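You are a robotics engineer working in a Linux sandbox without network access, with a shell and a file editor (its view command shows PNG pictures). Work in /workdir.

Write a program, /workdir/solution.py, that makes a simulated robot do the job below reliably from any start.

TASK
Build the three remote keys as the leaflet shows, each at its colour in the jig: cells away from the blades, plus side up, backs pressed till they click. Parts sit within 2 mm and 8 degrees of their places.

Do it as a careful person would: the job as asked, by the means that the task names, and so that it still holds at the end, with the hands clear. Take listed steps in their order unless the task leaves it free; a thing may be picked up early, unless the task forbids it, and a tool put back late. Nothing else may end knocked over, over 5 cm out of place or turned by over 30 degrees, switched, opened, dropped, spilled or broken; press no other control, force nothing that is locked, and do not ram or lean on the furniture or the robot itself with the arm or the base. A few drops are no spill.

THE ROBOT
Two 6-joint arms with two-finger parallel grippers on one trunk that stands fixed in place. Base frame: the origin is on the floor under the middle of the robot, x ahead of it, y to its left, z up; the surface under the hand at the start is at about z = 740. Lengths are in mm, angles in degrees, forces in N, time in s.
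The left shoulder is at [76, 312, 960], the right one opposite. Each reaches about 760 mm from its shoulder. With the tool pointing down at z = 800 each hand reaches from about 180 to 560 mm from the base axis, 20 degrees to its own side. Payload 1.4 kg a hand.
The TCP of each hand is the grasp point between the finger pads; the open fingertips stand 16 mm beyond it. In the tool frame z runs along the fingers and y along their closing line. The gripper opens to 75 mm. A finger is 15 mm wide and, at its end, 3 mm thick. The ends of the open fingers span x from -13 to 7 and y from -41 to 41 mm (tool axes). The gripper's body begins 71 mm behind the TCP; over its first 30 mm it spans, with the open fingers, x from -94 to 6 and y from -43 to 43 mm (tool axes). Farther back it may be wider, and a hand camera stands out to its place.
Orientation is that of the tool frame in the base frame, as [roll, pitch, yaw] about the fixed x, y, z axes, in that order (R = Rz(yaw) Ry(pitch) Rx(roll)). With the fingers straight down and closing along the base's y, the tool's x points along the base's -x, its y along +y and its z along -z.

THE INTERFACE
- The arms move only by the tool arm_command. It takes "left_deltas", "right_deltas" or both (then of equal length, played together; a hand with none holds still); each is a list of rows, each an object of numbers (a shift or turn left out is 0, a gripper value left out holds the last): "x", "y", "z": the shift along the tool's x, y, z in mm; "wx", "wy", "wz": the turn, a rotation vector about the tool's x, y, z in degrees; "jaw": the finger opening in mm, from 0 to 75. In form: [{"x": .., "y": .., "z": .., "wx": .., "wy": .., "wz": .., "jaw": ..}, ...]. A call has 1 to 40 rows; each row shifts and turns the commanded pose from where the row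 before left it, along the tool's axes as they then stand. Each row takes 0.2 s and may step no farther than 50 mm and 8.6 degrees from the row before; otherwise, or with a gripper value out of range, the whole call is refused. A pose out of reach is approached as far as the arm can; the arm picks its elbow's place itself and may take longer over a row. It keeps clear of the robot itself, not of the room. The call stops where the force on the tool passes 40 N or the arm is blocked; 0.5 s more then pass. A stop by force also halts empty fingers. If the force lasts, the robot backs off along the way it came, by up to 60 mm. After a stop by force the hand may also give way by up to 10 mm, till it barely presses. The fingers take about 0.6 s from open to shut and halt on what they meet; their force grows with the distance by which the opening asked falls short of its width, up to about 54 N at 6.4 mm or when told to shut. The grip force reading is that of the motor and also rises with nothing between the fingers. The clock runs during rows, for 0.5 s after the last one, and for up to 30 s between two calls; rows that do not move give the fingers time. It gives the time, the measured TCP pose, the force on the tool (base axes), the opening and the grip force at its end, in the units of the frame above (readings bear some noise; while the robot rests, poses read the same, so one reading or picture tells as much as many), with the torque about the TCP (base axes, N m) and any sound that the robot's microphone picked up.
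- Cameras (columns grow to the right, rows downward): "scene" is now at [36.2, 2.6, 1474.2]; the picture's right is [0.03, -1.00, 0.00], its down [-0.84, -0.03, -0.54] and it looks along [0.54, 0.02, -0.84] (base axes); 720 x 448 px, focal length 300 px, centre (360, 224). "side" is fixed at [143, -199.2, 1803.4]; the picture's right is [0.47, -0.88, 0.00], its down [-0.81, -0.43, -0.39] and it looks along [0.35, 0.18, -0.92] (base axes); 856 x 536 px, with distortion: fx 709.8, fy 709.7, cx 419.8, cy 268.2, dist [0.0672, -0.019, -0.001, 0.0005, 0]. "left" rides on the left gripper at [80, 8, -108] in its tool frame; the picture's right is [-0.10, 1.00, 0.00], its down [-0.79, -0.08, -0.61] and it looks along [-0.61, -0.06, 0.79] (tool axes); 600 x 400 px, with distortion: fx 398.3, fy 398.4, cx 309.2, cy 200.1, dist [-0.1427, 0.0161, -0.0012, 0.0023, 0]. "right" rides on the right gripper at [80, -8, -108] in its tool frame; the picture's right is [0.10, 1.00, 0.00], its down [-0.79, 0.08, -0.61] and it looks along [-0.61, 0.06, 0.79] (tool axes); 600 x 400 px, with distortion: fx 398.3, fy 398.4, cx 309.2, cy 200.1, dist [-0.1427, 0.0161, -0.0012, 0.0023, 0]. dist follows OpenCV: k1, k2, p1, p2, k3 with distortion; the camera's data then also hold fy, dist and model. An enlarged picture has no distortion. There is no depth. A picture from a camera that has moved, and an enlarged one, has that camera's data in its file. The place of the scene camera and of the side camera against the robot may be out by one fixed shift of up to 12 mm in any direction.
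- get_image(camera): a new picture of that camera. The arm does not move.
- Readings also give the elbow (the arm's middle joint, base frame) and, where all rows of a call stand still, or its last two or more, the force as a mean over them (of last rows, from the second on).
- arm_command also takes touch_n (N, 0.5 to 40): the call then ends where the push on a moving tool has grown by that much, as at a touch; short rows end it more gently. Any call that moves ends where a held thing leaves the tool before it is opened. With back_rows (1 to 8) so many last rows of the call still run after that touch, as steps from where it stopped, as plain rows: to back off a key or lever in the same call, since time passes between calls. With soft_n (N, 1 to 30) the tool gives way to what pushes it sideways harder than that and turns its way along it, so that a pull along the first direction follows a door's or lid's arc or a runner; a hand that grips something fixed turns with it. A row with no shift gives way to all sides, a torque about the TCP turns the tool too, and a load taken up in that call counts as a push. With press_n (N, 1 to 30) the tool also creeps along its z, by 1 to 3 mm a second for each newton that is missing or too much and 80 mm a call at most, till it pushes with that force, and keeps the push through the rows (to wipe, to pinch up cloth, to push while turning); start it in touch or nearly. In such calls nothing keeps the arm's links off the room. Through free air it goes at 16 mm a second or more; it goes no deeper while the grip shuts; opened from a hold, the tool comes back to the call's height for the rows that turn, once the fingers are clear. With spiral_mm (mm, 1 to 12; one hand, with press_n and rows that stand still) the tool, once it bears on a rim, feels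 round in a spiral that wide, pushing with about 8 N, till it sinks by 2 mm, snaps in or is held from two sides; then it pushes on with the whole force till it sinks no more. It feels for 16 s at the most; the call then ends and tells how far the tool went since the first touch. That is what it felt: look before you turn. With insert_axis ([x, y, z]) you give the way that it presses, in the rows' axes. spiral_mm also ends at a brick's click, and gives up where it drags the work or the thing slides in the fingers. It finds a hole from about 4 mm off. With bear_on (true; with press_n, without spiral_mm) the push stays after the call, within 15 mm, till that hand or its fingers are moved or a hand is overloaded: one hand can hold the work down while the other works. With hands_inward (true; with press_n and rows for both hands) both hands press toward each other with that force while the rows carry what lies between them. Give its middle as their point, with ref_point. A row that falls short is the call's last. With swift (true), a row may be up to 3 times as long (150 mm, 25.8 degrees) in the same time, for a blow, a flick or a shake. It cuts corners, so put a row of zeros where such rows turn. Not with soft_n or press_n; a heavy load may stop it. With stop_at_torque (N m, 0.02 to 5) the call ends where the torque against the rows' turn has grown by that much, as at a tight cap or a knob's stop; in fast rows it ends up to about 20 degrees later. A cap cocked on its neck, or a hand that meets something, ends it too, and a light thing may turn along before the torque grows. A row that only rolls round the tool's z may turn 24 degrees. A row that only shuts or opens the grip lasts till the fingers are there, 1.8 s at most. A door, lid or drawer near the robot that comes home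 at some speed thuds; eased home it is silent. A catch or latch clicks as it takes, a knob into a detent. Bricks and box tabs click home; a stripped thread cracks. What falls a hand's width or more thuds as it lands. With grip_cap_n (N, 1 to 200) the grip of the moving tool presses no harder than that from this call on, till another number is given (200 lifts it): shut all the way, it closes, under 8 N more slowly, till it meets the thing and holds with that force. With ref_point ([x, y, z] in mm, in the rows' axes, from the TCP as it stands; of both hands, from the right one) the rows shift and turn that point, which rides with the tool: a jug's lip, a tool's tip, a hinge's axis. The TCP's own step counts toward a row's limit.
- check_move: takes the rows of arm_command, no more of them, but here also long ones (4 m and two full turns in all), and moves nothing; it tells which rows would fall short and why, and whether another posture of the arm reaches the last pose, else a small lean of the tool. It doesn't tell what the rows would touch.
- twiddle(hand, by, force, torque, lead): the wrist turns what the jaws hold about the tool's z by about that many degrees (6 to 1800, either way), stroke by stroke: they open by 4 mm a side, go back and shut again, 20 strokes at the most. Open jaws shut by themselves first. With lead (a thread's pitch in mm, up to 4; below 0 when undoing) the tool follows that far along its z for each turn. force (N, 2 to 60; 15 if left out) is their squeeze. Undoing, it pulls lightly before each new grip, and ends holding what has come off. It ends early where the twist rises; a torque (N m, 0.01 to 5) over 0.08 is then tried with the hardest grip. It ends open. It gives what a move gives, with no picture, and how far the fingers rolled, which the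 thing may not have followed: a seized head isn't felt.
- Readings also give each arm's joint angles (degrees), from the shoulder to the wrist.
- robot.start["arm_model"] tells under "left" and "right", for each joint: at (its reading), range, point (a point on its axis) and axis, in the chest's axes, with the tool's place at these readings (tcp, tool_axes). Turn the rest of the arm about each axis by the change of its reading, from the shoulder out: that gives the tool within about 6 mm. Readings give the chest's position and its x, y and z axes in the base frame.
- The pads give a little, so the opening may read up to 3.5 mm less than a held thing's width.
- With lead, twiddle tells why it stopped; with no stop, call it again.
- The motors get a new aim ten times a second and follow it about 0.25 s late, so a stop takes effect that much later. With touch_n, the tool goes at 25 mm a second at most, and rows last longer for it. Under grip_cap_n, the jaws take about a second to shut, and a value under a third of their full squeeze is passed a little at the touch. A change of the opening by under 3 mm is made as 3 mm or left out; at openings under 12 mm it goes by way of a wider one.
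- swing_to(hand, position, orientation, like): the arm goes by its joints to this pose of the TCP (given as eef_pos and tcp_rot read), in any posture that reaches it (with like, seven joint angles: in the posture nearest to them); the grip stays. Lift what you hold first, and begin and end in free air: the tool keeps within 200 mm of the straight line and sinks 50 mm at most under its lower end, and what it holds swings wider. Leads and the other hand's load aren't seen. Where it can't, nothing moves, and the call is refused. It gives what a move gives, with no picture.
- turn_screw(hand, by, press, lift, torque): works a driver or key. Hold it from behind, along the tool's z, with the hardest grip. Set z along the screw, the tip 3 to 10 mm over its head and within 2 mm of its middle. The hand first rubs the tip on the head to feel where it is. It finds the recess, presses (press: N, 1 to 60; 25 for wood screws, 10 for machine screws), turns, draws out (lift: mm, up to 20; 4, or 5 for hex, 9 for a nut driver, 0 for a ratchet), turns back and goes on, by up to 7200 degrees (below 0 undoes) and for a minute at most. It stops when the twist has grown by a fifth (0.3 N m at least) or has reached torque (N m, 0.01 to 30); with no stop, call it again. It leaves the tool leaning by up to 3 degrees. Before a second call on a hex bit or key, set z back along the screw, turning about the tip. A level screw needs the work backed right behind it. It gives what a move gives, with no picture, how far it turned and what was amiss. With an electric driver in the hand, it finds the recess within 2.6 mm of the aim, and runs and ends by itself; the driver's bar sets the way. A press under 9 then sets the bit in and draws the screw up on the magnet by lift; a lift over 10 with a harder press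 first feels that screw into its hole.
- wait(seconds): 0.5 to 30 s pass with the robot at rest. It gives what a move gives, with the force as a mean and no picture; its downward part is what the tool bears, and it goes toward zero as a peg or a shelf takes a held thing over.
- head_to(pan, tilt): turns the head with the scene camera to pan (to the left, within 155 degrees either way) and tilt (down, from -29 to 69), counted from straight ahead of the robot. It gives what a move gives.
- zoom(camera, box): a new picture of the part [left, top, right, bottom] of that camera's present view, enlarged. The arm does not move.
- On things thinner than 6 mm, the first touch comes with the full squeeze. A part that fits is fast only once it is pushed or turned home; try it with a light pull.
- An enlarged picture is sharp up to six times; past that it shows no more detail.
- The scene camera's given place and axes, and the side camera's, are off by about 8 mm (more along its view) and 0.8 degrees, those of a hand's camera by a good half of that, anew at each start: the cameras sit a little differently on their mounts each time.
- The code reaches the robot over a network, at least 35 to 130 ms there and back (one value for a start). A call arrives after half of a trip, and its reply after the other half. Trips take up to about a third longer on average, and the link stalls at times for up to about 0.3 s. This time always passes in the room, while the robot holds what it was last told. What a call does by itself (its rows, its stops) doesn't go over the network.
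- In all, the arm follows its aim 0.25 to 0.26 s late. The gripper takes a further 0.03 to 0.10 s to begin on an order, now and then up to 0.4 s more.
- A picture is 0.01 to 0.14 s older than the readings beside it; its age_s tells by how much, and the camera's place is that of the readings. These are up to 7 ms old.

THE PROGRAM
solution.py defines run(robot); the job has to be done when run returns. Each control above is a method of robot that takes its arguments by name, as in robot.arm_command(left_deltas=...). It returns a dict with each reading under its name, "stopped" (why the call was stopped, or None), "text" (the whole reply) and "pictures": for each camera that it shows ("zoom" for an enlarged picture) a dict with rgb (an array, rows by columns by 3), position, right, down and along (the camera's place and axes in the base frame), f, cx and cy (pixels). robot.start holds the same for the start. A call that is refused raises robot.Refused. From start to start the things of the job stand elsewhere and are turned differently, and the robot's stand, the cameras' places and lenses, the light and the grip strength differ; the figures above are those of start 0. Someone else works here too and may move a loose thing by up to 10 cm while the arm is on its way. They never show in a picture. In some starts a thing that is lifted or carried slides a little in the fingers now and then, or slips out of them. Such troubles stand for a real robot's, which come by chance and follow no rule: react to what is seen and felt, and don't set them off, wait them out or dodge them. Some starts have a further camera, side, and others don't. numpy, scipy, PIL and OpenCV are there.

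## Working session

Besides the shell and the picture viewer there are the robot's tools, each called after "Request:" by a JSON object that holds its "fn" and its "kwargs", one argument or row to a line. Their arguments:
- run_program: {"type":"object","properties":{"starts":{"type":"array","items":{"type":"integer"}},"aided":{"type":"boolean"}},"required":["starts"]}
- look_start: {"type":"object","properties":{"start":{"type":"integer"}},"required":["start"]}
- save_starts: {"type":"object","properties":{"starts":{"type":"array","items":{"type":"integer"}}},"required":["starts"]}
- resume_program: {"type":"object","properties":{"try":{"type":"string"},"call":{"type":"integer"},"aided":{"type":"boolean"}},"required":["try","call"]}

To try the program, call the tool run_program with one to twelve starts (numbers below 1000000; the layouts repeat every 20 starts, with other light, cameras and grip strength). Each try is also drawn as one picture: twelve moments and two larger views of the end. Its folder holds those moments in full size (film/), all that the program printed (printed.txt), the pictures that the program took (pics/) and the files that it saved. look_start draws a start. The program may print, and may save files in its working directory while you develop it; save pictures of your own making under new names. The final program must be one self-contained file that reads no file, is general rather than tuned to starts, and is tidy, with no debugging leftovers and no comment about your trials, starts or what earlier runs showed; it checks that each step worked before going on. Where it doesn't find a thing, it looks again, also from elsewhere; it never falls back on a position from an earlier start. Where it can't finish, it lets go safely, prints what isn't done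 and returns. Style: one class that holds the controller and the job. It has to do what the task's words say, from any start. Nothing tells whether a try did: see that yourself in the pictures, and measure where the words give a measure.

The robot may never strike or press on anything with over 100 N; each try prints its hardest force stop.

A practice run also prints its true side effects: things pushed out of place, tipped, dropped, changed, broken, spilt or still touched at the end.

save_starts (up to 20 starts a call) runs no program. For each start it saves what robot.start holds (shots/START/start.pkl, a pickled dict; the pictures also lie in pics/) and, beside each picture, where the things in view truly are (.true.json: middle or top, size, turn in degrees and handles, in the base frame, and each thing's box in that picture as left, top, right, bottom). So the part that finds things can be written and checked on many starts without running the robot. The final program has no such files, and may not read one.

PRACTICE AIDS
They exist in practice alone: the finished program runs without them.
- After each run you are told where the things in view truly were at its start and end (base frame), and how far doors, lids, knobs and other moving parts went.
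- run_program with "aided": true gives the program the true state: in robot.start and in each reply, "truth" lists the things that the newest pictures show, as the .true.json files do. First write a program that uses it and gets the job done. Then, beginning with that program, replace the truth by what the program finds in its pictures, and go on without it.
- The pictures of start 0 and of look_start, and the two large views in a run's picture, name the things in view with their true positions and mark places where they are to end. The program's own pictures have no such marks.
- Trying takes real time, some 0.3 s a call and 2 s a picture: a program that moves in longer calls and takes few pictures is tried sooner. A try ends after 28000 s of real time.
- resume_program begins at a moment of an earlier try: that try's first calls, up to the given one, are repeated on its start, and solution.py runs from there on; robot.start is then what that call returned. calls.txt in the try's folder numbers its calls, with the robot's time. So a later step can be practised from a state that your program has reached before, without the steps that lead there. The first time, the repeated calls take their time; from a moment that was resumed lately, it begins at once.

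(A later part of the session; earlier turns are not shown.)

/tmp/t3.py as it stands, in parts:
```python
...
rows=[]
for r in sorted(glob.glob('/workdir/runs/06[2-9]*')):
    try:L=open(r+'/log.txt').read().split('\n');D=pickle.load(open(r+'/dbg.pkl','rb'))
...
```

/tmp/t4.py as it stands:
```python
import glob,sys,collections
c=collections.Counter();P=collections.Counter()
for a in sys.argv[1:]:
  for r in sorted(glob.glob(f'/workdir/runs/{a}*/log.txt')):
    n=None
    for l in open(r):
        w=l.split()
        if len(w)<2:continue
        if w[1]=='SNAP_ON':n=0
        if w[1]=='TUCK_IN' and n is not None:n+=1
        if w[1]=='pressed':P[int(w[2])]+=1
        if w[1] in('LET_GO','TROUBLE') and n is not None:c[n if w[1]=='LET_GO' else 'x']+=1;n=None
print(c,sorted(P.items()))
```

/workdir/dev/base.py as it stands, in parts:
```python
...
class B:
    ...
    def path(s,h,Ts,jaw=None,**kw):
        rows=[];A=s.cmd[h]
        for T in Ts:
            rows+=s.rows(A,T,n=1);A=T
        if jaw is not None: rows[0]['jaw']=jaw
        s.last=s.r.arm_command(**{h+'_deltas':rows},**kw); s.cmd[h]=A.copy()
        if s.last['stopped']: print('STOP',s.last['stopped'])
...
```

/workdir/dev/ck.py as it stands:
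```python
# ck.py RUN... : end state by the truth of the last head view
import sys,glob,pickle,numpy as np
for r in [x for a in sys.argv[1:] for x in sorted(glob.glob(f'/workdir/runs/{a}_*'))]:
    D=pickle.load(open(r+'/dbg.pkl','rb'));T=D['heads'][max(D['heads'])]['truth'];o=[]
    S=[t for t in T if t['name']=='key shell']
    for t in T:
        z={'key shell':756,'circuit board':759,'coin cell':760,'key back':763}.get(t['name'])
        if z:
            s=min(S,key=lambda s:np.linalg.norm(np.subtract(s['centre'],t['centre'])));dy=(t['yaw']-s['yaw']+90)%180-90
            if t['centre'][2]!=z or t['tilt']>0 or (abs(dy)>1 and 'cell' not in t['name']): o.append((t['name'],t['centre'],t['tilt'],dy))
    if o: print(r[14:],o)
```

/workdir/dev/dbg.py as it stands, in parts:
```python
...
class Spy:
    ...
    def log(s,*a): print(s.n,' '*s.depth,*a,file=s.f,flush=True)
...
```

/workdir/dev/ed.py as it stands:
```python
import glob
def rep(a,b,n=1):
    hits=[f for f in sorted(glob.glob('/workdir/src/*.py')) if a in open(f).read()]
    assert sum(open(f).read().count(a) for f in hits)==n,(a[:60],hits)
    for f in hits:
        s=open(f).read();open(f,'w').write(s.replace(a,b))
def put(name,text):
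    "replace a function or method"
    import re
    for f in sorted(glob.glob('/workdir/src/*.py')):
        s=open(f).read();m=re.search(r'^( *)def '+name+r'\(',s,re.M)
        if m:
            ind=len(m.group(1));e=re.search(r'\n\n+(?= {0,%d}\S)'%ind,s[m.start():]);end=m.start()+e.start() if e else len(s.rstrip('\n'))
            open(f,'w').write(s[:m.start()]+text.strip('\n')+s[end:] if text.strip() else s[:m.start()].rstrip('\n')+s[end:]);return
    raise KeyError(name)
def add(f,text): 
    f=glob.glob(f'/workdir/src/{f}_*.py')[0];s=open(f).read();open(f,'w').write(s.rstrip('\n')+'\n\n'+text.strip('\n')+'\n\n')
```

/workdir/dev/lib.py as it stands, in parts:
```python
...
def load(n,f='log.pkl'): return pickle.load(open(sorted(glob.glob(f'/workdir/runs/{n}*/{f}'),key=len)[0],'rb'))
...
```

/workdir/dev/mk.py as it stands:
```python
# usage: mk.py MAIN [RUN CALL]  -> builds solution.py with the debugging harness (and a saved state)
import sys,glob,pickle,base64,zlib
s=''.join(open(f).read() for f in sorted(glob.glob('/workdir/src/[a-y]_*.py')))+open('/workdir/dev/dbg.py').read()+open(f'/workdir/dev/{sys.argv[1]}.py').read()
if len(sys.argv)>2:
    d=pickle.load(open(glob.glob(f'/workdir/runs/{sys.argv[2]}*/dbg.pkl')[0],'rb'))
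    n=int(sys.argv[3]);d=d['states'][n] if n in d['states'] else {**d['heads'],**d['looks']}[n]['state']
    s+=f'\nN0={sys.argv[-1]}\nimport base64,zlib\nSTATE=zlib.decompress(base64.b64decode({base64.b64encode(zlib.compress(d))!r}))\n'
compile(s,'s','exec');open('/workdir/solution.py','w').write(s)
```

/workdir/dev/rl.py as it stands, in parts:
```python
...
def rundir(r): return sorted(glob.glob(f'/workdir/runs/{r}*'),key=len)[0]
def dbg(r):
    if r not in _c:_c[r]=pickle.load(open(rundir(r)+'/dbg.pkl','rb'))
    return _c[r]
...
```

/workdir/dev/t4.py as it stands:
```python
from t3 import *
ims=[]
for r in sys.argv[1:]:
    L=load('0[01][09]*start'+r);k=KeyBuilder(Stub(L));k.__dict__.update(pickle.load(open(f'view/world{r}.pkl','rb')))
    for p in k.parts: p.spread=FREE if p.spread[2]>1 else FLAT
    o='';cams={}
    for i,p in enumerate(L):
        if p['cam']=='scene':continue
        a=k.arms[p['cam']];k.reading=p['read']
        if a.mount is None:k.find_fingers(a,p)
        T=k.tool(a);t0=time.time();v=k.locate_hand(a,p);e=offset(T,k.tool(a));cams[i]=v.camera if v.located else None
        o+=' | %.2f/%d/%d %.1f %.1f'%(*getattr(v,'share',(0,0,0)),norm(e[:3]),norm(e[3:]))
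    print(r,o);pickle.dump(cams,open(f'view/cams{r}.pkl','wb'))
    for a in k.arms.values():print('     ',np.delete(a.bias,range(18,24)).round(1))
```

```bash
cd /workdir/dev && export OMP_NUM_THREADS=1 && cat > /tmp/t7.py <<'E'
import sys;sys.path[:0]=['/workdir/dev','/workdir']
from rl import *
r='063_start166';D=dbg(r)
for n,x,a in D['calls']:
    if 349<=n<=357 or 362<=n<=369:print(n,x['left_eef_pos'],x['left_tcp_rot'],x['left_ft_force'],x['left_joint angles'],a['left'],x['left_elbow'])
print([x['text'][:400] for n,x,a in D['calls'] if n==354])
cv2.imwrite('/workdir/view/a.png',cv2.imread(rundir(r)+'/o0353.jpg'))
E
python3 /tmp/t7.py; grep -B3 -A1 "STOPPED.*40 N" ../runs/032_start41/log.txt | cut -c1-160; cat ../src/a_geometry.py | sed -n 40,103p
```

```text
349 [308.3, -26.0, 817.7] [-177.2, 51.9, 127.1] [2.9, -1.9, -0.3] [51.1, 19.2, 0.0, 140.5, -31.6, 85.8, -1.1] [ 51.29  17.85 141.11 -32.28  85.98  -0.66] [127.0, 217.0, 1208.9]
351 [320.1, -47.8, 772.4] [-176.9, 50.7, 126.8] [-1.2, 2.5, 2.3] [51.7, 32.4, 0.0, 134.2, -37.2, 85.8, -0.9] [ 51.85  32.92 133.66 -38.14  86.05  -0.22] [160.1, 173.0, 1183.0]
352 [325.2, -48.7, 778.4] [-176.7, 51.7, 127.6] [0.4, -0.8, -2.4] [51.2, 31.7, 0.0, 134.1, -37.5, 85.7, -0.8] [ 51.07  30.52 133.62 -38.04  85.99  -0.32] [160.2, 175.9, 1185.1]
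354 [322.8, -49.6, 768.3] [-176.6, 51.4, 127.4] [0.7, 0.1, -0.5] [51.5, 33.9, 0.0, 133.9, -39.1, 85.8, -0.6] [ 51.76  35.33 133.84 -40.38  85.99  -0.58] [164.0, 168.9, 1179.0]
355 [306.8, -25.6, 805.6] [-176.6, 51.6, 127.7] [1.4, -3.0, -2.7] [51.2, 21.7, 0.0, 140.9, -34.2, 85.7, -0.7] [ 51.76  35.33 133.84 -40.38  85.99  -0.58] [133.8, 208.0, 1204.9]
356 [306.7, -25.6, 805.5] [-176.6, 51.6, 127.7] [0.4, -1.8, -2.1] [51.2, 21.8, 0.0, 140.9, -34.2, 85.7, -0.7] [ 51.76  35.33 133.84 -40.38  85.99  -0.58] [133.8, 208.0, 1204.9]
357 [306.5, -25.8, 805.1] [-176.6, 51.6, 127.7] [-0.8, 0.1, -0.1] [51.2, 21.8, 0.0, 140.9, -34.3, 85.8, -0.7] [ 51.18  21.75 140.93 -34.19  85.71  -0.7 ] [133.8, 208.0, 1204.9]
362 [322.0, 1.6, 777.0] [-177.3, 51.7, 126.2] [0.4, 0.4, -3.2] [45.4, 27.5, 0.0, 143.9, -42.5, 80.8, -5.2] [ 45.76  26.01 143.79 -42.93  81.21  -4.97] [159.9, 199.1, 1193.9]
364 [323.7, -0.7, 766.4] [-177.6, 52.7, 126.2] [-1.7, 1.5, 4.4] [45.6, 31.0, 0.0, 143.9, -47.1, 81.0, -5.0] [ 45.92  31.58 143.83 -46.09  81.56  -4.82] [169.0, 188.2, 1186.1]
365 [323.8, -0.4, 767.3] [-177.5, 52.3, 126.3] [0.7, -0.3, -0.5] [45.5, 30.6, 0.0, 143.7, -46.1, 80.9, -5.1] [ 45.77  29.13 143.83 -45.44  81.2   -4.82] [168.1, 190.1, 1187.0]
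366 [324.3, -0.7, 768.5] [-178.0, 52.4, 126.1] [0.8, -0.2, -2.5] [45.7, 30.3, 0.0, 143.7, -46.0, 81.5, -5.0] [ 45.77  29.05 144.14 -45.31  81.53  -4.82] [167.1, 190.1, 1188.2]
367 [323.3, 0.4, 767.4] [-177.5, 52.1, 126.5] [-0.1, 0.0, 0.2] [45.6, 30.4, 0.0, 143.8, -45.9, 81.3, -4.9] [ 45.24  29.4  144.29 -45.07  80.44  -4.82] [167.1, 190.1, 1188.2]
368 [323.9, 1.0, 767.7] [-177.5, 52.2, 126.6] [0.7, -0.5, -2.1] [45.5, 30.4, 0.0, 143.8, -45.8, 81.3, -4.9] [ 45.09  29.4  143.92 -44.86  80.29  -4.82] [167.9, 191.0, 1188.1]
369 [323.4, 2.1, 767.4] [-176.9, 51.9, 126.7] [-0.4, -0.8, -2.4] [45.1, 30.2, 0.0, 143.8, -45.4, 80.5, -5.1] [ 44.94  29.4  143.92 -44.71  80.14  -5.35] [168.0, 192.2, 1188.1]
['time: 366.7\nleft_eef_pos: [322.8, -49.6, 768.3]\nleft_tcp_rot: [-176.6, 51.4, 127.4]\nleft_ft_force: [0.7, 0.1, -0.5]\nleft_wrist_torque: [0.0, -0.04, 0.0]\nleft_opening: 18.7\nleft_gripper_force: 9.1\nleft_joint angles: [51.5, 33.9, 0.0, 133.9, -39.1, 85.8, -0.6]\nleft_elbow: [164.0, 168.9, 1179.0]\nright_eef_pos: [241.2, -422.0, 961.7]\nright_tcp_rot: [179.2, 4.2, 152.5]\nright_ft_force: [0.3, 0.1, -0.8]\n']
350    look r cam 0.75/184/1 jump 0.1 0.1 board 0.72 [468.8 -314.2 755.0 -0.0 -0.0 -1.7]F
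350    servo 0 left [-0.3 0.1 -0.2 0.1 -0.2 -0.0] F [-0.2 0.4 1.3]
351    jaw 19.3 23.3 31.6
352    STOPPED stopped in row 2 (right hand): the force on the tool passed its limit at 40 N (the readings are from after the stop); the commanded pose is now t
355    TROUBLE pick stopped in row 2 (right hand): the force on the tool passed its limit at 40 N (the readings are from after the stop); the commanded pose is 
def offset(a, b):
    """Shift and rotation vector that lead from pose a to pose b, in the axes of a."""
    step = inv(a) @ b
    return np.r_[step[:3, 3], Rotation.from_matrix(step[:3, :3]).as_rotvec(degrees=True)]


def apply(pose, points):
    return points @ np.swapaxes(pose[..., :3, :3], -1, -2) + pose[..., None, :3, 3]


def heading(pose):
    return np.degrees(np.arctan2(pose[1, 0] - pose[0, 1], pose[0, 0] + pose[1, 1]))


def slope(pose):
    return np.degrees(np.arccos(np.clip(pose[2, 2], -1, 1)))


def forward(hand, q):
    """Pose of the TCP at the six joint angles q."""
    m = MIRROR[hand]
    return (frame(60, -300 * m, 960, yaw=m * q[0]) @ frame(20, pitch=q[1]) @ frame(z=264, pitch=q[2])
            @ frame(-60, 0, 245, pitch=q[3]) @ frame(z=74, roll=m * q[4])
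            @ frame(roll=-90 * m, pitch=q[5]) @ frame(44, 0, 166.3))


def inverse(hand, pose):
    """Joint angles for a pose of the TCP, or None where it is out of reach."""
    m = MIRROR[hand]
    wrist = (pose @ [-44, 0, -166.3, 1])[:3] - [60, -300 * m, 960]
    swing = np.degrees(np.arctan2(wrist[1], wrist[0]))
    local = frame(yaw=-swing) @ pose
    pitch = np.degrees(np.arctan2(local[0, 2], local[2, 2])) % 360
    side = np.degrees(np.arccos(np.clip(m * local[1, 2], -1, 1)))
    rest = frame(roll=m * side, pitch=pitch).T @ local @ frame(roll=90 * m)
    out = norm(wrist[:2]) - 20 - 74 * np.sin(np.radians(pitch))
    up = wrist[2] - 74 * np.cos(np.radians(pitch))
    upper, lower = 264, np.hypot(60, 245)
    cosine = (out ** 2 + up ** 2 - upper ** 2 - lower ** 2) / (2 * upper * lower)
    if abs(cosine) > 0.997:
        return None
    bend = np.arccos(cosine)
    shoulder = np.degrees(np.arctan2(out, up) - np.arctan2(lower * np.sin(bend), upper + lower * cosine))
    elbow = np.degrees(bend + np.arctan2(60, 245))
    q = np.array([m * swing, shoulder, elbow, pitch - shoulder - elbow, side,
                  np.degrees(np.arctan2(rest[0, 2], rest[0, 0]))])
    return q if np.all((q > JOINT_RANGE[:, 0] + 2) & (q < JOINT_RANGE[:, 1] - 2)) else None


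def jacobian(hand, q):
    """Shift and turn of the tool, in its own axes, for one degree of each joint."""
    pose = forward(hand, q)
    return np.array([offset(pose, forward(hand, q + 0.01 * e)) / 0.01 for e in np.eye(6)]).T


def bearing(hand, place):
    return np.degrees(np.arctan2(place[1] + 300 * MIRROR[hand], place[0] - 60))


def pointing_down(x, y, z, yaw=0.0, tilt=0.0):
    """A tool pose; with a tilt the fingers lean forward, about their closing line."""
    return frame(x, y, z, pitch=180 - tilt, yaw=yaw)
```

View /workdir/view/a.png

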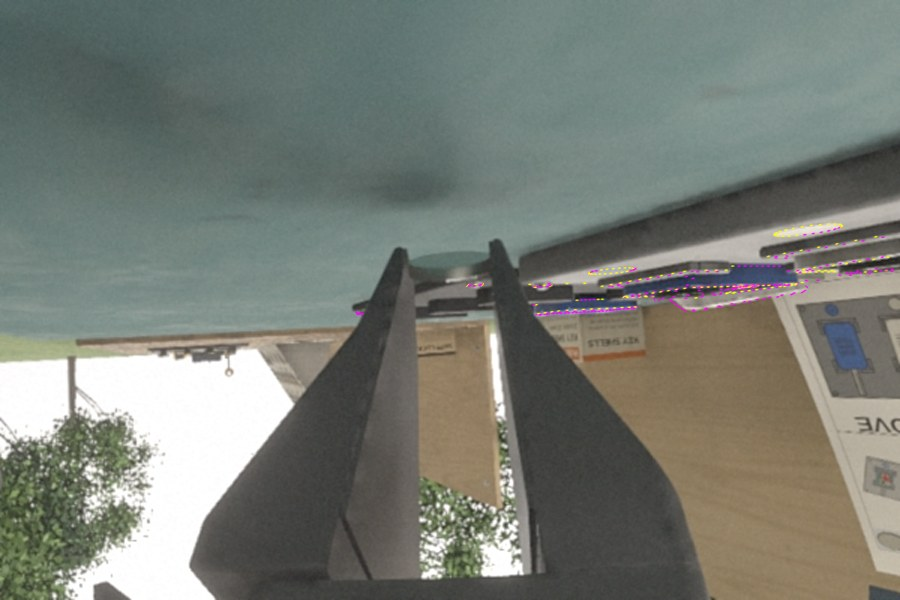

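```bash
cd /workdir/dev && export OMP_NUM_THREADS=1 && grep -n -A3 "^HAND_ROOM\|^FINGER_ROOM" ../src/*.py; cat > /tmp/t8.py <<'E'
import glob,pickle,numpy as np
o=[]
for r in sorted(glob.glob('/workdir/runs/0[3-6]*')):
    try:D=pickle.load(open(r+'/dbg.pkl','rb'));L=open(r+'/log.txt').read().split('\n')
    except Exception:continue
    sd=False
    for l in L:
        w=l.split()
        if len(w)<2:continue
        if w[1]=='SET_DOWN':sd=True
        if sd and w[1]=='look':n=int(w[0])
        if sd and w[1] in('LET_GO','TROUBLE'):
            sd=False
            if n not in D['looks']:continue
            T=D['looks'][n]['tool'];h=D['looks'][n]['hand'];t=np.degrees(np.arcsin(T[2,0]))
            F=[x[h+'_ft_force'][2] for m,x,a in D['calls'] if n<m<=int(w[0])]
            if t<-30:o.append((round(t),r[14:],n,len(F),max(F,default=0)))
for x in sorted(o)[:40]:print(x)
print(len(o))
E
python3 /tmp/t8.py
```

```text
../src/b_models.py:188:FINGER_ROOM = ((16, -5, 2.7), (9, -12, 4), (0, -20, 5.5), (-10, -33, 8), (-24, -46, 13), (-40, -62, 19))
../src/b_models.py:189:HAND_ROOM = ((97, -95, 28), (110, -115, 28), (-98, -56, 84))  # x, z and half width of the camera's and the body's edges
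../src/b_models.py-190-
../src/b_models.py-191-
../src/b_models.py-192-def gripper_shape(opening):
(-48, '057_start150', 637, 6, 3.2)
(-48, '063_start166', 353, 4, -0.1)
(-48, '063_start166', 363, 6, 4.4)
(-45, '051_start151', 93, 4, 3.3)
(-45, '063_start164', 360, 6, 3.1)
(-44, '044_start124', 528, 1, 4.5)
(-43, '036_start66', 353, 3, 3.5)
(-43, '041_start86', 415, 1, 3.6)
(-43, '048_start146', 391, 6, 3.7)
(-42, '038_start46', 556, 6, 3.3)
(-42, '063_start164', 492, 6, 1.7)
(-40, '031_start39', 567, 1, 4.6)
(-40, '032_start45', 428, 6, 6.0)
(-40, '036_start65', 362, 6, 3.2)
(-40, '044_start113', 123, 1, 2.0)
(-39, '036_start64', 527, 1, 3.3)
(-39, '037_start73', 109, 1, 3.5)
(-39, '048_start145', 341, 6, 3.3)
(-39, '048_start145', 592, 6, 4.5)
(-39, '049_start145', 384, 6, 4.6)
(-39, '063_start159', 690, 6, 5.5)
(-39, '063_start165', 387, 6, 4.9)
(-35, '031_start38', 348, 6, 1.5)
(-35, '057_start154', 559, 6, 4.1)
(-34, '031_start33', 105, 1, 2.5)
(-34, '048_start138', 354, 6, 4.6)
26
```

```bash
cd /workdir/dev && export OMP_NUM_THREADS=1 && python3 - <<'E'
from ed import *
rep("HAND_ROOM = ((97, -95, 28), (110, -115, 28), (-98, -56, 84))  # x, z and half width of the camera's and the body's edges","HAND_ROOM = ((120, -95, 28), (135, -115, 28), (-98, -56, 84))  # x, z and half width that the camera and the body need")
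E
cd ..; python3 dev/mk.py m1
```

```text
(no output)
```

Request:
{"fn": "run_program", "kwargs": {
  "starts": [170,171,172,173,174,175,176,177,178,179,181,186],
  "aided": true
}}

```text
start 170: the program ran to its end; ended at 911 s after 928 calls; force stops 0; side effects: none; picture: runs/064_start170/film.png
truly, at the start (base frame, mm): key shell middle [541.0, 91.0, 759.0], turned -90.0 degrees; circuit board middle [495.0, -332.0, 759.0], turned -94.0 degrees; coin cell middle [639.0, 149.0, 757.0], turned -94.0 degrees; key shell middle [523.0, 33.0, 759.0], turned -96.0 degrees; circuit board middle [491.0, -396.0, 759.0], turned -94.0 degrees; coin cell middle [634.0, 103.0, 748.0], turned -85.0 degrees; key shell middle [549.0, 155.0, 759.0], turned -88.0 degrees; circuit board middle [493.0, -455.0, 759.0], turned -90.0 degrees; coin cell middle [633.0, 42.0, 748.0], turned -99.0 degrees; key back middle [708.0, -447.0, 744.0], turned 17.0 degrees; key back middle [600.0, -216.0, 756.0], turned 7.0 degrees; key back middle [581.0, -402.0, 754.0], turned -94.0 degrees
truly, at the end (base frame, mm): key shell middle [551.0, -80.0, 756.0], turned -94.0 degrees; circuit board middle [521.0, -229.0, 759.0], turned -94.0 degrees; coin cell middle [517.0, -78.0, 760.0], turned -117.0 degrees; key shell middle [547.0, -155.0, 756.0], turned -94.0 degrees; circuit board middle [526.0, -154.0, 759.0], turned -94.0 degrees; coin cell middle [511.0, -153.0, 760.0], turned -74.0 degrees; key shell middle [541.0, -230.0, 756.0], turned -94.0 degrees; circuit board middle [531.0, -79.0, 759.0], turned -93.0 degrees; coin cell middle [505.0, -228.0, 760.0], turned -132.0 degrees; key back middle [531.0, -79.0, 764.0], turned 89.0 degrees; key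 back middle [527.0, -154.0, 763.0], turned 86.0 degrees; key back middle [521.0, -228.0, 763.0], turned -94.0 degrees
fit_part: a shell is not where it was

start 171: the program ran to its end; ended at 705 s after 687 calls; force stops 0; side effects: none; picture: runs/064_start171/film.png
truly, at the start (base frame, mm): key shell middle [457.0, 239.0, 759.0], turned -88.0 degrees; circuit board middle [455.0, -187.0, 759.0], turned -88.0 degrees; coin cell middle [551.0, 306.0, 757.0], turned -88.0 degrees; key shell middle [446.0, 182.0, 759.0], turned -88.0 degrees; circuit board middle [456.0, -247.0, 759.0], turned -95.0 degrees; coin cell middle [555.0, 220.0, 748.0], turned -88.0 degrees; key shell middle [460.0, 299.0, 759.0], turned -94.0 degrees; circuit board middle [472.0, -309.0, 759.0], turned -86.0 degrees; coin cell middle [555.0, 178.0, 757.0], turned -88.0 degrees; key back middle [573.0, -439.0, 744.0], turned 139.0 degrees; key back middle [601.0, -161.0, 747.0], turned 53.0 degrees; key back middle [707.0, -283.0, 744.0], turned -126.0 degrees
truly, at the end (base frame, mm): key shell middle [486.0, 69.0, 756.0], turned -88.0 degrees; circuit board middle [466.0, 69.0, 759.0], turned -88.0 degrees; coin cell middle [452.0, 69.0, 760.0], turned -177.0 degrees; key shell middle [489.0, -5.0, 756.0], turned -88.0 degrees; circuit board middle [471.0, -81.0, 759.0], turned -87.0 degrees; coin cell middle [454.0, -7.0, 760.0], turned -115.0 degrees; key shell middle [491.0, -80.0, 756.0], turned -88.0 degrees; circuit board middle [468.0, -6.0, 759.0], turned -88.0 degrees; coin cell middle [456.0, -82.0, 760.0], turned -122.0 degrees; key back middle [466.0, 69.0, 763.0], turned 92.0 degrees; key back middle [469.0, -6.0, 763.0], turned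 93.0 degrees; key back middle [471.0, -81.0, 763.0], turned -88.0 degrees

start 172: the program ran to its end; ended at 689 s after 717 calls; force stops 0; side effects: none; picture: runs/064_start172/film.png
truly, at the start (base frame, mm): key shell middle [501.0, 129.0, 759.0], turned -87.0 degrees; circuit board middle [481.0, -302.0, 759.0], turned -91.0 degrees; coin cell middle [592.0, 184.0, 754.0], turned -85.0 degrees; key shell middle [507.0, 65.0, 759.0], turned -88.0 degrees; circuit board middle [484.0, -371.0, 759.0], turned -98.0 degrees; coin cell middle [582.0, 129.0, 748.0], turned -86.0 degrees; key shell middle [512.0, 193.0, 759.0], turned -98.0 degrees; circuit board middle [483.0, -424.0, 759.0], turned -91.0 degrees; coin cell middle [598.0, 53.0, 757.0], turned -91.0 degrees; key back middle [688.0, -320.0, 744.0], turned 166.0 degrees; key back middle [578.0, -193.0, 756.0], turned -50.0 degrees; key back middle [570.0, -367.0, 754.0], turned -91.0 degrees
truly, at the end (base frame, mm): key shell middle [525.0, -47.0, 756.0], turned -91.0 degrees; circuit board middle [502.0, -197.0, 759.0], turned -91.0 degrees; coin cell middle [487.0, -197.0, 760.0], turned -91.0 degrees; key shell middle [524.0, -122.0, 756.0], turned -91.0 degrees; circuit board middle [504.0, -121.0, 759.0], turned -91.0 degrees; coin cell middle [491.0, -45.0, 760.0], turned -101.0 degrees; key shell middle [523.0, -197.0, 756.0], turned -91.0 degrees; circuit board middle [506.0, -46.0, 759.0], turned -91.0 degrees; coin cell middle [489.0, -121.0, 760.0], turned -118.0 degrees; key back middle [505.0, -47.0, 763.0], turned -92.0 degrees; key back middle [504.0, -122.0, 763.0], turned -91.0 degrees; key back middle [503.0, -197.0, 763.0], turned -91.0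 degrees

start 173: the program ran to its end; ended at 686 s after 665 calls; force stops 0; side effects: none; picture: runs/064_start173/film.png
truly, at the start (base frame, mm): key shell middle [484.0, 160.0, 759.0], turned -85.0 degrees; circuit board middle [475.0, -264.0, 759.0], turned -89.0 degrees; coin cell middle [570.0, 204.0, 748.0], turned -81.0 degrees; key shell middle [486.0, 98.0, 759.0], turned -89.0 degrees; circuit board middle [476.0, -328.0, 759.0], turned -89.0 degrees; coin cell middle [581.0, 163.0, 757.0], turned -89.0 degrees; key shell middle [477.0, 228.0, 759.0], turned -87.0 degrees; circuit board middle [476.0, -392.0, 759.0], turned -89.0 degrees; coin cell middle [574.0, 115.0, 748.0], turned -87.0 degrees; key back middle [655.0, -307.0, 744.0], turned 139.0 degrees; key back middle [580.0, -182.0, 754.0], turned 86.0 degrees; key back middle [566.0, -327.0, 754.0], turned -89.0 degrees
truly, at the end (base frame, mm): key shell middle [511.0, -9.0, 756.0], turned -89.0 degrees; circuit board middle [493.0, -158.0, 759.0], turned -90.0 degrees; coin cell middle [475.0, -9.0, 760.0], turned -144.0 degrees; key shell middle [512.0, -84.0, 756.0], turned -89.0 degrees; circuit board middle [492.0, -84.0, 759.0], turned -89.0 degrees; coin cell middle [477.0, -84.0, 760.0], turned -115.0 degrees; key shell middle [513.0, -159.0, 756.0], turned -89.0 degrees; circuit board middle [491.0, -9.0, 759.0], turned -89.0 degrees; coin cell middle [477.0, -158.0, 760.0], turned -114.0 degrees; key back middle [491.0, -9.0, 763.0], turned 91.0 degrees; key back middle [492.0, -84.0, 763.0], turned 91.0 degrees; key back middle [493.0, -159.0, 763.0], turned -89.0 degrees

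start 174: the program ran to its end; ended at 697 s after 649 calls; force stops 0; side effects: none; picture: runs/064_start174/film.png
truly, at the start (base frame, mm): key shell middle [497.0, 218.0, 759.0], turned -94.0 degrees; circuit board middle [466.0, -199.0, 759.0], turned -91.0 degrees; coin cell middle [574.0, 275.0, 748.0], turned -104.0 degrees; key shell middle [496.0, 157.0, 759.0], turned -87.0 degrees; circuit board middle [465.0, -267.0, 759.0], turned -86.0 degrees; coin cell middle [585.0, 220.0, 757.0], turned -87.0 degrees; key shell middle [490.0, 287.0, 759.0], turned -92.0 degrees; circuit board middle [463.0, -327.0, 759.0], turned -91.0 degrees; coin cell middle [584.0, 178.0, 748.0], turned -87.0 degrees; key back middle [714.0, -273.0, 744.0], turned -21.0 degrees; key back middle [617.0, -19.0, 744.0], turned 82.0 degrees; key back middle [554.0, -265.0, 754.0], turned -91.0 degrees
truly, at the end (base frame, mm): key shell middle [511.0, 56.0, 756.0], turned -91.0 degrees; circuit board middle [492.0, 56.0, 759.0], turned -90.0 degrees; coin cell middle [477.0, 56.0, 760.0], turned 75.0 degrees; key shell middle [509.0, -19.0, 756.0], turned -91.0 degrees; circuit board middle [487.0, -95.0, 759.0], turned -91.0 degrees; coin cell middle [474.0, -18.0, 760.0], turned -116.0 degrees; key shell middle [508.0, -95.0, 756.0], turned -91.0 degrees; circuit board middle [489.0, -18.0, 759.0], turned -91.0 degrees; coin cell middle [473.0, -94.0, 760.0], turned -63.0 degrees; key back middle [491.0, 56.0, 763.0], turned 89.0 degrees; key back middle [489.0, -18.0, 763.0], turned 89.0 degrees; key back middle [488.0, -94.0, 763.0], turned -91.0 degrees

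start 175: the program ran to its end; ended at 596 s after 617 calls; force stops 0; side effects: none; picture: runs/064_start175/film.png
truly, at the start (base frame, mm): key shell middle [453.0, 273.0, 759.0], turned -88.0 degrees; circuit board middle [447.0, -151.0, 759.0], turned -89.0 degrees; coin cell middle [554.0, 324.0, 748.0], turned -87.0 degrees; key shell middle [470.0, 206.0, 759.0], turned -95.0 degrees; circuit board middle [448.0, -215.0, 759.0], turned -89.0 degrees; coin cell middle [536.0, 264.0, 748.0], turned -96.0 degrees; key shell middle [470.0, 337.0, 759.0], turned -83.0 degrees; circuit board middle [449.0, -279.0, 759.0], turned -89.0 degrees; coin cell middle [553.0, 213.0, 757.0], turned -89.0 degrees; key back middle [493.0, -367.0, 744.0], turned -97.0 degrees; key back middle [537.0, -150.0, 754.0], turned -89.0 degrees; key back middle [538.0, -214.0, 754.0], turned -89.0 degrees
truly, at the end (base frame, mm): key shell middle [483.0, 106.0, 756.0], turned -89.0 degrees; circuit board middle [463.0, 106.0, 759.0], turned -88.0 degrees; coin cell middle [448.0, 29.0, 760.0], turned -153.0 degrees; key shell middle [484.0, 30.0, 756.0], turned -89.0 degrees; circuit board middle [465.0, -46.0, 759.0], turned -89.0 degrees; coin cell middle [449.0, 106.0, 760.0], turned -180.0 degrees; key shell middle [485.0, -45.0, 756.0], turned -89.0 degrees; circuit board middle [464.0, 29.0, 759.0], turned -89.0 degrees; coin cell middle [450.0, -46.0, 760.0], turned -125.0 degrees; key back middle [463.0, 106.0, 763.0], turned -89.0 degrees; key back middle [464.0, 30.0, 763.0], turned -89.0 degrees; key back middle [465.0, -45.0, 763.0], turned -89.0 degrees
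fit_part: a back is not where it was

start 176: the program ran to its end; ended at 651 s after 638 calls; force stops 0; side effects: none; picture: runs/064_start176/film.png
truly, at the start (base frame, mm): key shell middle [478.0, 223.0, 759.0], turned -99.0 degrees; circuit board middle [459.0, -204.0, 759.0], turned -91.0 degrees; coin cell middle [561.0, 285.0, 752.0], turned -88.0 degrees; key shell middle [478.0, 158.0, 759.0], turned -91.0 degrees; circuit board middle [459.0, -268.0, 759.0], turned -91.0 degrees; coin cell middle [564.0, 234.0, 748.0], turned -86.0 degrees; key shell middle [479.0, 286.0, 759.0], turned -91.0 degrees; circuit board middle [458.0, -332.0, 759.0], turned -91.0 degrees; coin cell middle [559.0, 170.0, 748.0], turned -95.0 degrees; key back middle [676.0, -300.0, 744.0], turned -114.0 degrees; key back middle [628.0, -32.0, 744.0], turned 164.0 degrees; key back middle [549.0, -269.0, 754.0], turned -91.0 degrees
truly, at the end (base frame, mm): key shell middle [502.0, 51.0, 756.0], turned -90.0 degrees; circuit board middle [482.0, 51.0, 759.0], turned -89.0 degrees; coin cell middle [464.0, -99.0, 760.0], turned 116.0 degrees; key shell middle [501.0, -24.0, 756.0], turned -91.0 degrees; circuit board middle [479.0, -99.0, 759.0], turned -90.0 degrees; coin cell middle [467.0, 51.0, 760.0], turned -131.0 degrees; key shell middle [500.0, -99.0, 756.0], turned -91.0 degrees; circuit board middle [481.0, -24.0, 759.0], turned -90.0 degrees; coin cell middle [467.0, -24.0, 760.0], turned -115.0 degrees; key back middle [482.0, 51.0, 763.0], turned -90.0 degrees; key back middle [481.0, -24.0, 763.0], turned 90.0 degrees; key back middle [480.0, -99.0, 763.0], turned -90.0 degrees
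fit_part: a back is not where it was

start 177: the program ran to its end; ended at 668 s after 650 calls; force stops 0; side effects: none; picture: runs/064_start177/film.png
truly, at the start (base frame, mm): key shell middle [500.0, 231.0, 759.0], turned -93.0 degrees; circuit board middle [493.0, -196.0, 759.0], turned -87.0 degrees; coin cell middle [580.0, 299.0, 757.0], turned -87.0 degrees; key shell middle [495.0, 168.0, 759.0], turned -89.0 degrees; circuit board middle [498.0, -258.0, 759.0], turned -86.0 degrees; coin cell middle [583.0, 235.0, 757.0], turned -87.0 degrees; key shell middle [488.0, 294.0, 759.0], turned -88.0 degrees; circuit board middle [500.0, -323.0, 759.0], turned -87.0 degrees; coin cell middle [586.0, 196.0, 748.0], turned -93.0 degrees; key back middle [591.0, -425.0, 744.0], turned -143.0 degrees; key back middle [583.0, -191.0, 754.0], turned -87.0 degrees; key back middle [586.0, -258.0, 754.0], turned -87.0 degrees
truly, at the end (base frame, mm): key shell middle [520.0, 61.0, 756.0], turned -87.0 degrees; circuit board middle [499.0, 60.0, 759.0], turned -87.0 degrees; coin cell middle [485.0, 59.0, 760.0], turned -115.0 degrees; key shell middle [524.0, -13.0, 756.0], turned -87.0 degrees; circuit board middle [508.0, -90.0, 759.0], turned -87.0 degrees; coin cell middle [489.0, -16.0, 760.0], turned -122.0 degrees; key shell middle [528.0, -88.0, 756.0], turned -87.0 degrees; circuit board middle [503.0, -15.0, 759.0], turned -87.0 degrees; coin cell middle [493.0, -90.0, 760.0], turned -94.0 degrees; key back middle [500.0, 60.0, 763.0], turned -87.0 degrees; key back middle [504.0, -14.0, 763.0], turned -87.0 degrees; key back middle [508.0, -89.0, 763.0], turned -87.0 degrees

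start 178: the program ran to its end; ended at 629 s after 618 calls; force stops 0; side effects: none; picture: runs/064_start178/film.png
truly, at the start (base frame, mm): key shell middle [483.0, 246.0, 759.0], turned -83.0 degrees; circuit board middle [468.0, -188.0, 759.0], turned -88.0 degrees; coin cell middle [572.0, 295.0, 753.0], turned -80.0 degrees; key shell middle [472.0, 182.0, 759.0], turned -95.0 degrees; circuit board middle [460.0, -246.0, 759.0], turned -90.0 degrees; coin cell middle [573.0, 243.0, 757.0], turned -90.0 degrees; key shell middle [477.0, 308.0, 759.0], turned -90.0 degrees; circuit board middle [463.0, -306.0, 759.0], turned -87.0 degrees; coin cell middle [575.0, 197.0, 748.0], turned -91.0 degrees; key back middle [559.0, -419.0, 744.0], turned 103.0 degrees; key back middle [550.0, -183.0, 754.0], turned -90.0 degrees; key back middle [675.0, -300.0, 744.0], turned -162.0 degrees
truly, at the end (base frame, mm): key shell middle [501.0, 73.0, 756.0], turned -90.0 degrees; circuit board middle [481.0, 72.0, 759.0], turned -90.0 degrees; coin cell middle [465.0, -77.0, 760.0], turned -122.0 degrees; key shell middle [501.0, -2.0, 756.0], turned -90.0 degrees; circuit board middle [480.0, -77.0, 759.0], turned -90.0 degrees; coin cell middle [466.0, 72.0, 760.0], turned -154.0 degrees; key shell middle [500.0, -77.0, 756.0], turned -90.0 degrees; circuit board middle [481.0, -2.0, 759.0], turned -89.0 degrees; coin cell middle [465.0, -3.0, 760.0], turned 33.0 degrees; key back middle [481.0, 73.0, 763.0], turned 90.0 degrees; key back middle [481.0, -2.0, 763.0], turned -90.0 degrees; key back middle [480.0, -77.0, 763.0], turned -90.0 degrees

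start 179: the program ran to its end; ended at 750 s after 723 calls; force stops 0; side effects: none; picture: runs/064_start179/film.png
truly, at the start (base frame, mm): key shell middle [457.0, 256.0, 759.0], turned -84.0 degrees; circuit board middle [487.0, -169.0, 759.0], turned -84.0 degrees; coin cell middle [545.0, 330.0, 757.0], turned -84.0 degrees; key shell middle [452.0, 194.0, 759.0], turned -82.0 degrees; circuit board middle [500.0, -229.0, 759.0], turned -85.0 degrees; coin cell middle [545.0, 263.0, 755.0], turned -69.0 degrees; key shell middle [457.0, 321.0, 759.0], turned -89.0 degrees; circuit board middle [512.0, -291.0, 759.0], turned -84.0 degrees; coin cell middle [541.0, 214.0, 748.0], turned -76.0 degrees; key back middle [686.0, -222.0, 744.0], turned -16.0 degrees; key back middle [619.0, -132.0, 747.0], turned -142.0 degrees; key back middle [584.0, -223.0, 754.0], turned -84.0 degrees
truly, at the end (base frame, mm): key shell middle [499.0, 90.0, 756.0], turned -84.0 degrees; circuit board middle [480.0, 87.0, 759.0], turned -84.0 degrees; coin cell middle [464.0, 86.0, 760.0], turned -76.0 degrees; key shell middle [507.0, 14.0, 756.0], turned -84.0 degrees; circuit board middle [495.0, -62.0, 759.0], turned -83.0 degrees; coin cell middle [479.0, -64.0, 760.0], turned 179.0 degrees; key shell middle [515.0, -60.0, 756.0], turned -84.0 degrees; circuit board middle [487.0, 12.0, 759.0], turned -84.0 degrees; coin cell middle [471.0, 10.0, 760.0], turned -104.0 degrees; key back middle [479.0, 88.0, 763.0], turned 96.0 degrees; key back middle [487.0, 12.0, 763.0], turned -83.0 degrees; key back middle [495.0, -62.0, 763.0], turned -84.0 degrees

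start 181: the program ran to its end; ended at 774 s after 753 calls; force stops 0; side effects: none; picture: runs/064_start181/film.png
truly, at the start (base frame, mm): key shell middle [489.0, 237.0, 759.0], turned -87.0 degrees; circuit board middle [478.0, -194.0, 759.0], turned -90.0 degrees; coin cell middle [572.0, 281.0, 748.0], turned -83.0 degrees; key shell middle [493.0, 168.0, 759.0], turned -90.0 degrees; circuit board middle [478.0, -258.0, 759.0], turned -90.0 degrees; coin cell middle [575.0, 240.0, 748.0], turned -93.0 degrees; key shell middle [489.0, 297.0, 759.0], turned -89.0 degrees; circuit board middle [481.0, -318.0, 759.0], turned -92.0 degrees; coin cell middle [591.0, 178.0, 753.0], turned -85.0 degrees; key back middle [568.0, -407.0, 744.0], turned -6.0 degrees; key back middle [568.0, -195.0, 754.0], turned -90.0 degrees; key back middle [668.0, -313.0, 744.0], turned -23.0 degrees
truly, at the end (base frame, mm): key shell middle [517.0, 61.0, 756.0], turned -90.0 degrees; circuit board middle [497.0, 61.0, 759.0], turned -90.0 degrees; coin cell middle [482.0, 60.0, 760.0], turned -86.0 degrees; key shell middle [517.0, -14.0, 756.0], turned -90.0 degrees; circuit board middle [497.0, -89.0, 759.0], turned -90.0 degrees; coin cell middle [482.0, -15.0, 760.0], turned -122.0 degrees; key shell middle [517.0, -89.0, 756.0], turned -90.0 degrees; circuit board middle [497.0, -14.0, 759.0], turned -90.0 degrees; coin cell middle [482.0, -90.0, 760.0], turned -179.0 degrees; key back middle [497.0, 61.0, 763.0], turned 90.0 degrees; key back middle [497.0, -14.0, 763.0], turned -89.0 degrees; key back middle [497.0, -89.0, 763.0], turned 90.0 degrees

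start 186: the program ran to its end; ended at 667 s after 675 calls; force stops 0; side effects: none; picture: runs/064_start186/film.png
truly, at the start (base frame, mm): key shell middle [443.0, 243.0, 759.0], turned -90.0 degrees; circuit board middle [473.0, -191.0, 759.0], turned -91.0 degrees; coin cell middle [544.0, 304.0, 757.0], turned -80.0 degrees; key shell middle [465.0, 175.0, 759.0], turned -82.0 degrees; circuit board middle [465.0, -248.0, 759.0], turned -98.0 degrees; coin cell middle [550.0, 238.0, 755.0], turned -96.0 degrees; key shell middle [448.0, 310.0, 759.0], turned -92.0 degrees; circuit board middle [463.0, -313.0, 759.0], turned -87.0 degrees; coin cell middle [550.0, 181.0, 757.0], turned -87.0 degrees; key back middle [692.0, -272.0, 744.0], turned 65.0 degrees; key back middle [544.0, -120.0, 753.0], turned 119.0 degrees; key back middle [549.0, -245.0, 754.0], turned -87.0 degrees
truly, at the end (base frame, mm): key shell middle [484.0, 71.0, 756.0], turned -87.0 degrees; circuit board middle [464.0, 70.0, 759.0], turned -87.0 degrees; coin cell middle [449.0, 69.0, 760.0], turned 171.0 degrees; key shell middle [487.0, -3.0, 756.0], turned -87.0 degrees; circuit board middle [471.0, -80.0, 759.0], turned -87.0 degrees; coin cell middle [455.0, -81.0, 760.0], turned -98.0 degrees; key shell middle [491.0, -78.0, 756.0], turned -87.0 degrees; circuit board middle [468.0, -4.0, 759.0], turned -87.0 degrees; coin cell middle [453.0, -5.0, 760.0], turned -109.0 degrees; key back middle [464.0, 70.0, 763.0], turned 93.0 degrees; key back middle [467.0, -4.0, 763.0], turned 93.0 degrees; key back middle [471.0, -79.0, 763.0], turned -88.0 degrees
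fit_part: a pose is out of reach
```

```bash
cd /workdir; dev/sm 064 | sed -E 's/ \([0-9]+ sl[^)]*\)//g'; python3 dev/ck.py 064; python3 /tmp/t4.py 064; sed -i "s#runs/06\[2-9\]\*#runs/06[4-9]*#" /tmp/t3.py; python3 /tmp/t3.py 2>/dev/null | head -12
```

```text
== 064_start170 |17 shR SD |81 shW |114 shB SD SD !176 a shell is not where it was |187 shB |230 boR |261 boW |289 boB |332 ceR N |396 ceW N N |492 ceB SD N |624 baR DRAG SEARCH T711:2.9[-1.6 -3.4 1.2] P11 717:pop T739:2.5[-1.5 -2.4 1.6] P26 749:pop P26 774:pop P29 |806 baW T842:2.9[-2.0 -2.6 1.1] P11 |853 baB P11 END 918
== 064_start171 |17 shR |43 shW |69 shB |113 boR T151:2.9[-2.4 -2.6 2.7] |156 boW |199 boB T229:2.5[-2.5 -3.3 1.9] |244 ceR N |307 ceW N |383 ceB N |438 baR T467:2.9[-1.4 -1.9 1.6] P11 |478 baW P11 |532 baB DRAG SEARCH P14 END 677
== 064_start172 |17 shR |49 shW |86 shB SD SD |190 boR |221 boW |250 boB |289 ceR N |389 ceW N |443 ceB SD N |558 baR T601:2.5[-2.5 -2.2 1.7] P8 |612 baW P11 |657 baB P11 END 707
== 064_start173 |17 shR |56 shW |88 shB SD SD |183 boR |215 boW |245 boB |283 ceR N |351 ceW N |408 ceB N |510 baR P14 |554 baW P11 |608 baB P14 END 655
== 064_start174 |17 shR |45 shW |83 shB SD |151 boR |180 boW |211 boB T240:2.9[-2.7 -1.6 2.3] |255 ceR N |299 ceW N |349 ceB N |455 baR DRAG SEARCH T525:2.9[-2.5 -1.3 0.9] P11 |536 baW DRAG SEARCH P11 |594 baB T627:2.9[1.3 -0.5 2.6] P14 END 639
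== 064_start175 |17 shR |50 shW |90 shB |132 boR |167 boW |202 boB |245 ceR N |297 ceW N |348 ceB N |437 baR !441 a back is not where it was |452 baR SD P14 |523 baW T552:2.9[-1.7 -2.0 2.4] P14 |564 baB T596:2.9[-2.4 -3.1 1.4] P11 END 607
== 064_start176 |17 shR |46 shW |79 shB SD |143 boR |169 boW T199:2.9[-1.7 -2.3 2.2] |204 boB |248 ceR N |305 ceW N |347 ceB SD N |434 baR P11 |489 baW DRAG SEARCH !523 a back is not where it was |533 baW P14 |584 baB P11 END 628
== 064_start177 |17 shR |54 shW |93 shB SD |163 boR T199:2.9[-2.4 -2.7 4.0] |204 boW |236 boB |278 ceR N |325 ceW N |394 ceB N |491 baR T528:2.9[-1.6 -2.9 2.2] P11 |539 baW T570:2.9[-1.6 -3.1 1.8] P11 |581 baB P11 END 640
== 064_start178 |17 shR |47 shW |78 shB |119 boR |149 boW |176 boB |221 ceR N |287 ceW N |360 ceB SD N |449 baR T493:2.9[-1.5 -1.2 2.0] P11 |504 baW P11 |540 baB T571:2.9[-4.3 -3.1 1.6] T596:2.5[-1.6 -1.1 1.5] P14 END 608
== 064_start179 |17 shR |48 shW |85 shB SD |161 boR |193 boW |229 boB |269 ceR N |319 ceW N |392 ceB SD N |530 baR SD T603:2.5[-1.2 2.6 1.7] P11 |614 baW T651:2.5[-0.9 -1.1 1.3] P11 |662 baB P20 END 713
== 064_start181 |17 shR |49 shW |81 shB SD |145 boR |179 boW |220 boB N |316 ceR N |358 ceW N |458 ceB SD N |565 baR P11 |621 baW T657:2.9[-2.6 -3.0 0.9] P11 |668 baB P11 END 743
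== 064_start186 |17 shR |55 shW |86 shB |128 boR |165 boW N |231 boB |277 ceR N |325 ceW N |385 ceB SD N |495 baR !497 a pose is out of reach |507 baR P11 |555 baW P11 |616 baB P11 END 665
064_start170 [('coin cell', [511.0, -153.0, 760.0], 4, 20.0), ('key back', [531.0, -79.0, 764.0], 2, 3.0)]
Counter({1: 32, 4: 2, 2: 2}) [(8, 1), (11, 26), (14, 8), (20, 1), (26, 2), (29, 1)]
064_start170 835 right 38 d 2.8 1.8 e 1.9 2.1 back 767.0 2 0.0 shell 756.0 0 board 759.0 1 cell 760.0 4
064_start177 521 right 38 d 1.0 -0.0 e 1.1 0.9 back 766.0 2 0.0 shell 756.0 0 board 760.0 11 cell 761.0 11
064_start178 564 right 68 d 2.0 -1.0 e 2.0 -1.0 back 767.0 1 0.0 shell 756.0 0 board 761.0 5 cell 760.0 5
44 3
[  1.94   0.27   1.64   0.69 766.67   1.67   0.   756.     0.   760.     5.67 760.33   6.67]
[ -0.12   0.09  -0.19   0.23 765.78   1.61   0.37 756.     0.02 758.98   0.02 759.98   0.05]
[0.85 0.56 0.96 0.78 1.   0.73 0.88 0.   0.15 0.15 0.15 0.15 0.22]
763 0 0
764 4 0
765 12 0
766 17 1
767 9 2
```

```bash
cd /workdir; dev/lg 064_start170 660 808 | grep -vE "servo|pull|push|jaw" | sed -E "s/\['stopped.*//" | cut -c1-150
```

```text
663 SEARCH back6 False
666 look r cam 0.86/93/1 jump 1.7 0.5
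668 look r cam 0.89/169/1 jump 0.1 0.1 back 0.82 [679.3 -422.1 740.0 0 0.0 -73.3]F
668 plan 132 right turn 0 tool [673.5 -423.8 759.1 0 -40.0 16.7] w 68 0.0s
670 look r cam 0.77/131/1 jump 1.2 0.2 back 0.76 [679.3 -422.4 740.0 0 0.0 -73.5]F
672 look r cam 0.60/131/2 jump 1.0 0.3 back 0.63 [678.8 -422.2 740.0 0 0.0 -73.6]F
674 look r cam 0.62/142/2 jump 1.4 0.8 back 0.52 [678.7 -422.2 740.0 0 0.0 -73.6]F
678 look r cam 0.58/146/2 jump 1.7 0.2 back 0.62 [677.7 -422.9 740.0 0 0 -73.3]F
689 look r cam 0.61/144/2 jump 0.4 0.1 back 0.59 [677.6 -422.9 740.0 0 0 -73.3]F
692 look r cam 0.76/47/1 jump 0.9 0.6 held 0.75 [-8.5 0 -17.9 -39.8 -0.2 -89.8] at [656.6 -429.8 787.4 0.6 0 -73.1]
693 INSERT right red 0
694 look r cam 0.75/419/1 jump 1.2 0.3 held 0.80 [-7.3 -0.4 -19.6 -39.0 -2.6 -91.3] at [540.7 -98.7 793.2 0.6 -0.8 -6.7]
696 look r cam 0.70/400/2 jump 0.5 0.1 held 0.76 [-7.3 -0.4 -19.6 -39.0 -2.6 -91.3] at [538.5 -87.1 768.8 -0.2 0.5 -4.1]
696 SNAP_ON right red 0
696 TUCK_IN right red 0
701 look r cam 0.66/397/2 jump 1.3 0.1 held 0.76 [-7.3 -0.4 -19.6 -39.2 -2.6 -91.3] at [540.6 -84.8 765.0 1.7 -0.8 -4.2]
704 look r cam 0.58/400/2 jump 1.4 0.2 held 0.81 [-7.2 -0.4 -19.6 -39.4 -2.7 -91.3] at [540.0 -86.1 760.5 1.5 -1.1 -4.6]
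711 tucked 2.9 [-1.6 -3.4 1.2]
715 SOUND heard: snap 
715 pressed 11 [-5.6 -0.1 9.0]
717 SOUND heard: pop 
718 look r cam 0.62/378/2 jump 1.0 0.1 held 0.85 [-7.2 -0.4 -19.6 -39.2 -2.7 -91.3] at [539.6 -87.7 760.6 0.7 -0.3 -4.4]
720 look r cam 0.72/419/1 jump 0.5 0.1 held 0.73 [-7.3 -0.4 -19.6 -38.9 -2.7 -91.3] at [536.9 -88.9 781.7 0.8 0.2 -4.5]
720 TUCK_IN right red 0
730 look r cam 0.65/402/2 jump 0.6 0.1 held 0.81 [-7.2 -0.4 -19.6 -38.9 -2.7 -91.3] at [540.0 -87.1 763.9 1.7 -0.8 -4.2]
733 look r cam 0.62/380/2 jump 0.2 0.1 held 0.85 [-7.2 -0.3 -19.6 -39.1 -2.7 -91.3] at [539.8 -86.7 760.6 1.5 -1.1 -4.4]
739 tucked 2.5 [-1.5 -2.4 1.6]
748 SOUND heard: snap 
748 pressed 26 [0.1 1.0 21.9]
749 SOUND heard: pop 
750 look r cam 0.69/349/2 jump 1.2 0.2 held 0.77 [-7.1 -0.3 -19.6 -39.6 -2.7 -91.3] at [539.9 -87.7 759.5 0.6 -0.7 -4.9]
752 look r cam 0.72/430/1 jump 1.2 0.3 held 0.72 [-7.2 -0.3 -19.6 -39.4 -2.7 -91.4] at [536.3 -88.9 779.8 0.8 -0.1 -4.9]
752 TUCK_IN right red 0
757 look r cam 0.64/415/2 jump 0.3 0.1 held 0.74 [-7.2 -0.3 -19.6 -39.5 -2.6 -91.3] at [541.0 -86.4 764.9 1.8 -1.1 -4.1]
760 look r cam 0.61/391/2 jump 0.3 0.1 held 0.84 [-7.1 -0.3 -19.6 -39.6 -2.7 -91.3] at [539.7 -86.8 760.6 1.5 -0.9 -4.2]
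764 tucked 1.7 [-1.7 -2.3 2.0]
773 SOUND heard: snap 
773 pressed 26 [-0.4 0.8 23.6]
774 SOUND heard: pop 
775 look r cam 0.64/375/2 jump 0.6 0.1 held 0.87 [-7.1 -0.3 -19.6 -39.9 -2.6 -91.3] at [539.7 -88.0 760.3 0.3 -0.4 -4.5]
777 look r cam 0.72/407/1 jump 0.4 0.1 held 0.79 [-7.2 -0.3 -19.6 -39.8 -2.7 -91.3] at [536.9 -88.7 782.9 0.4 0 -4.5]
777 TUCK_IN right red 0
784 look r cam 0.65/406/2 jump 0.1 0.1 held 0.80 [-7.2 -0.3 -19.7 -39.8 -2.6 -91.3] at [540.9 -86.3 764.5 1.7 -1.0 -4.1]
786 look r cam 0.62/395/2 jump 0.4 0 held 0.86 [-7.1 -0.2 -19.6 -40.0 -2.6 -91.3] at [539.7 -86.8 760.7 1.6 -1.0 -4.1]
790 tucked 1.7 [-1.0 -2.3 1.7]
800 SOUND heard: snap 
800 pressed 29 [2.0 2.0 26.4]
802 look r cam 0.64/370/2 jump 1.1 0.2 held 0.81 [-7.1 -0.3 -19.6 -40.4 -2.6 -91.3] at [539.6 -88.2 759.9 0 -0.6 -4.2]
802 LET_GO right 12
806 look r cam 0.87/600/1 jump 1.0 0.3
806 SEATED? shell [1.0 -0.4 -0.8 0.2 1.9] flat [0.2 -0.5 0.2] 0.72 0.78
806 FIT_PART back white
806 plan 31 right turn 0 tool [400.0 -141.6 759.9 0 -5.0 -4.1] w 38 0.1s
806 PICK back7 
806 plan 31 right turn 0 tool [400.0 -141.6 759.9 0 -5.0 -4.1] w 38 0.1s
808 look r cam 0.85/485/1 jump 0.7 0.3 back 0.97 [400.5 -141.5 740.0 0 0 -4.2]F
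```

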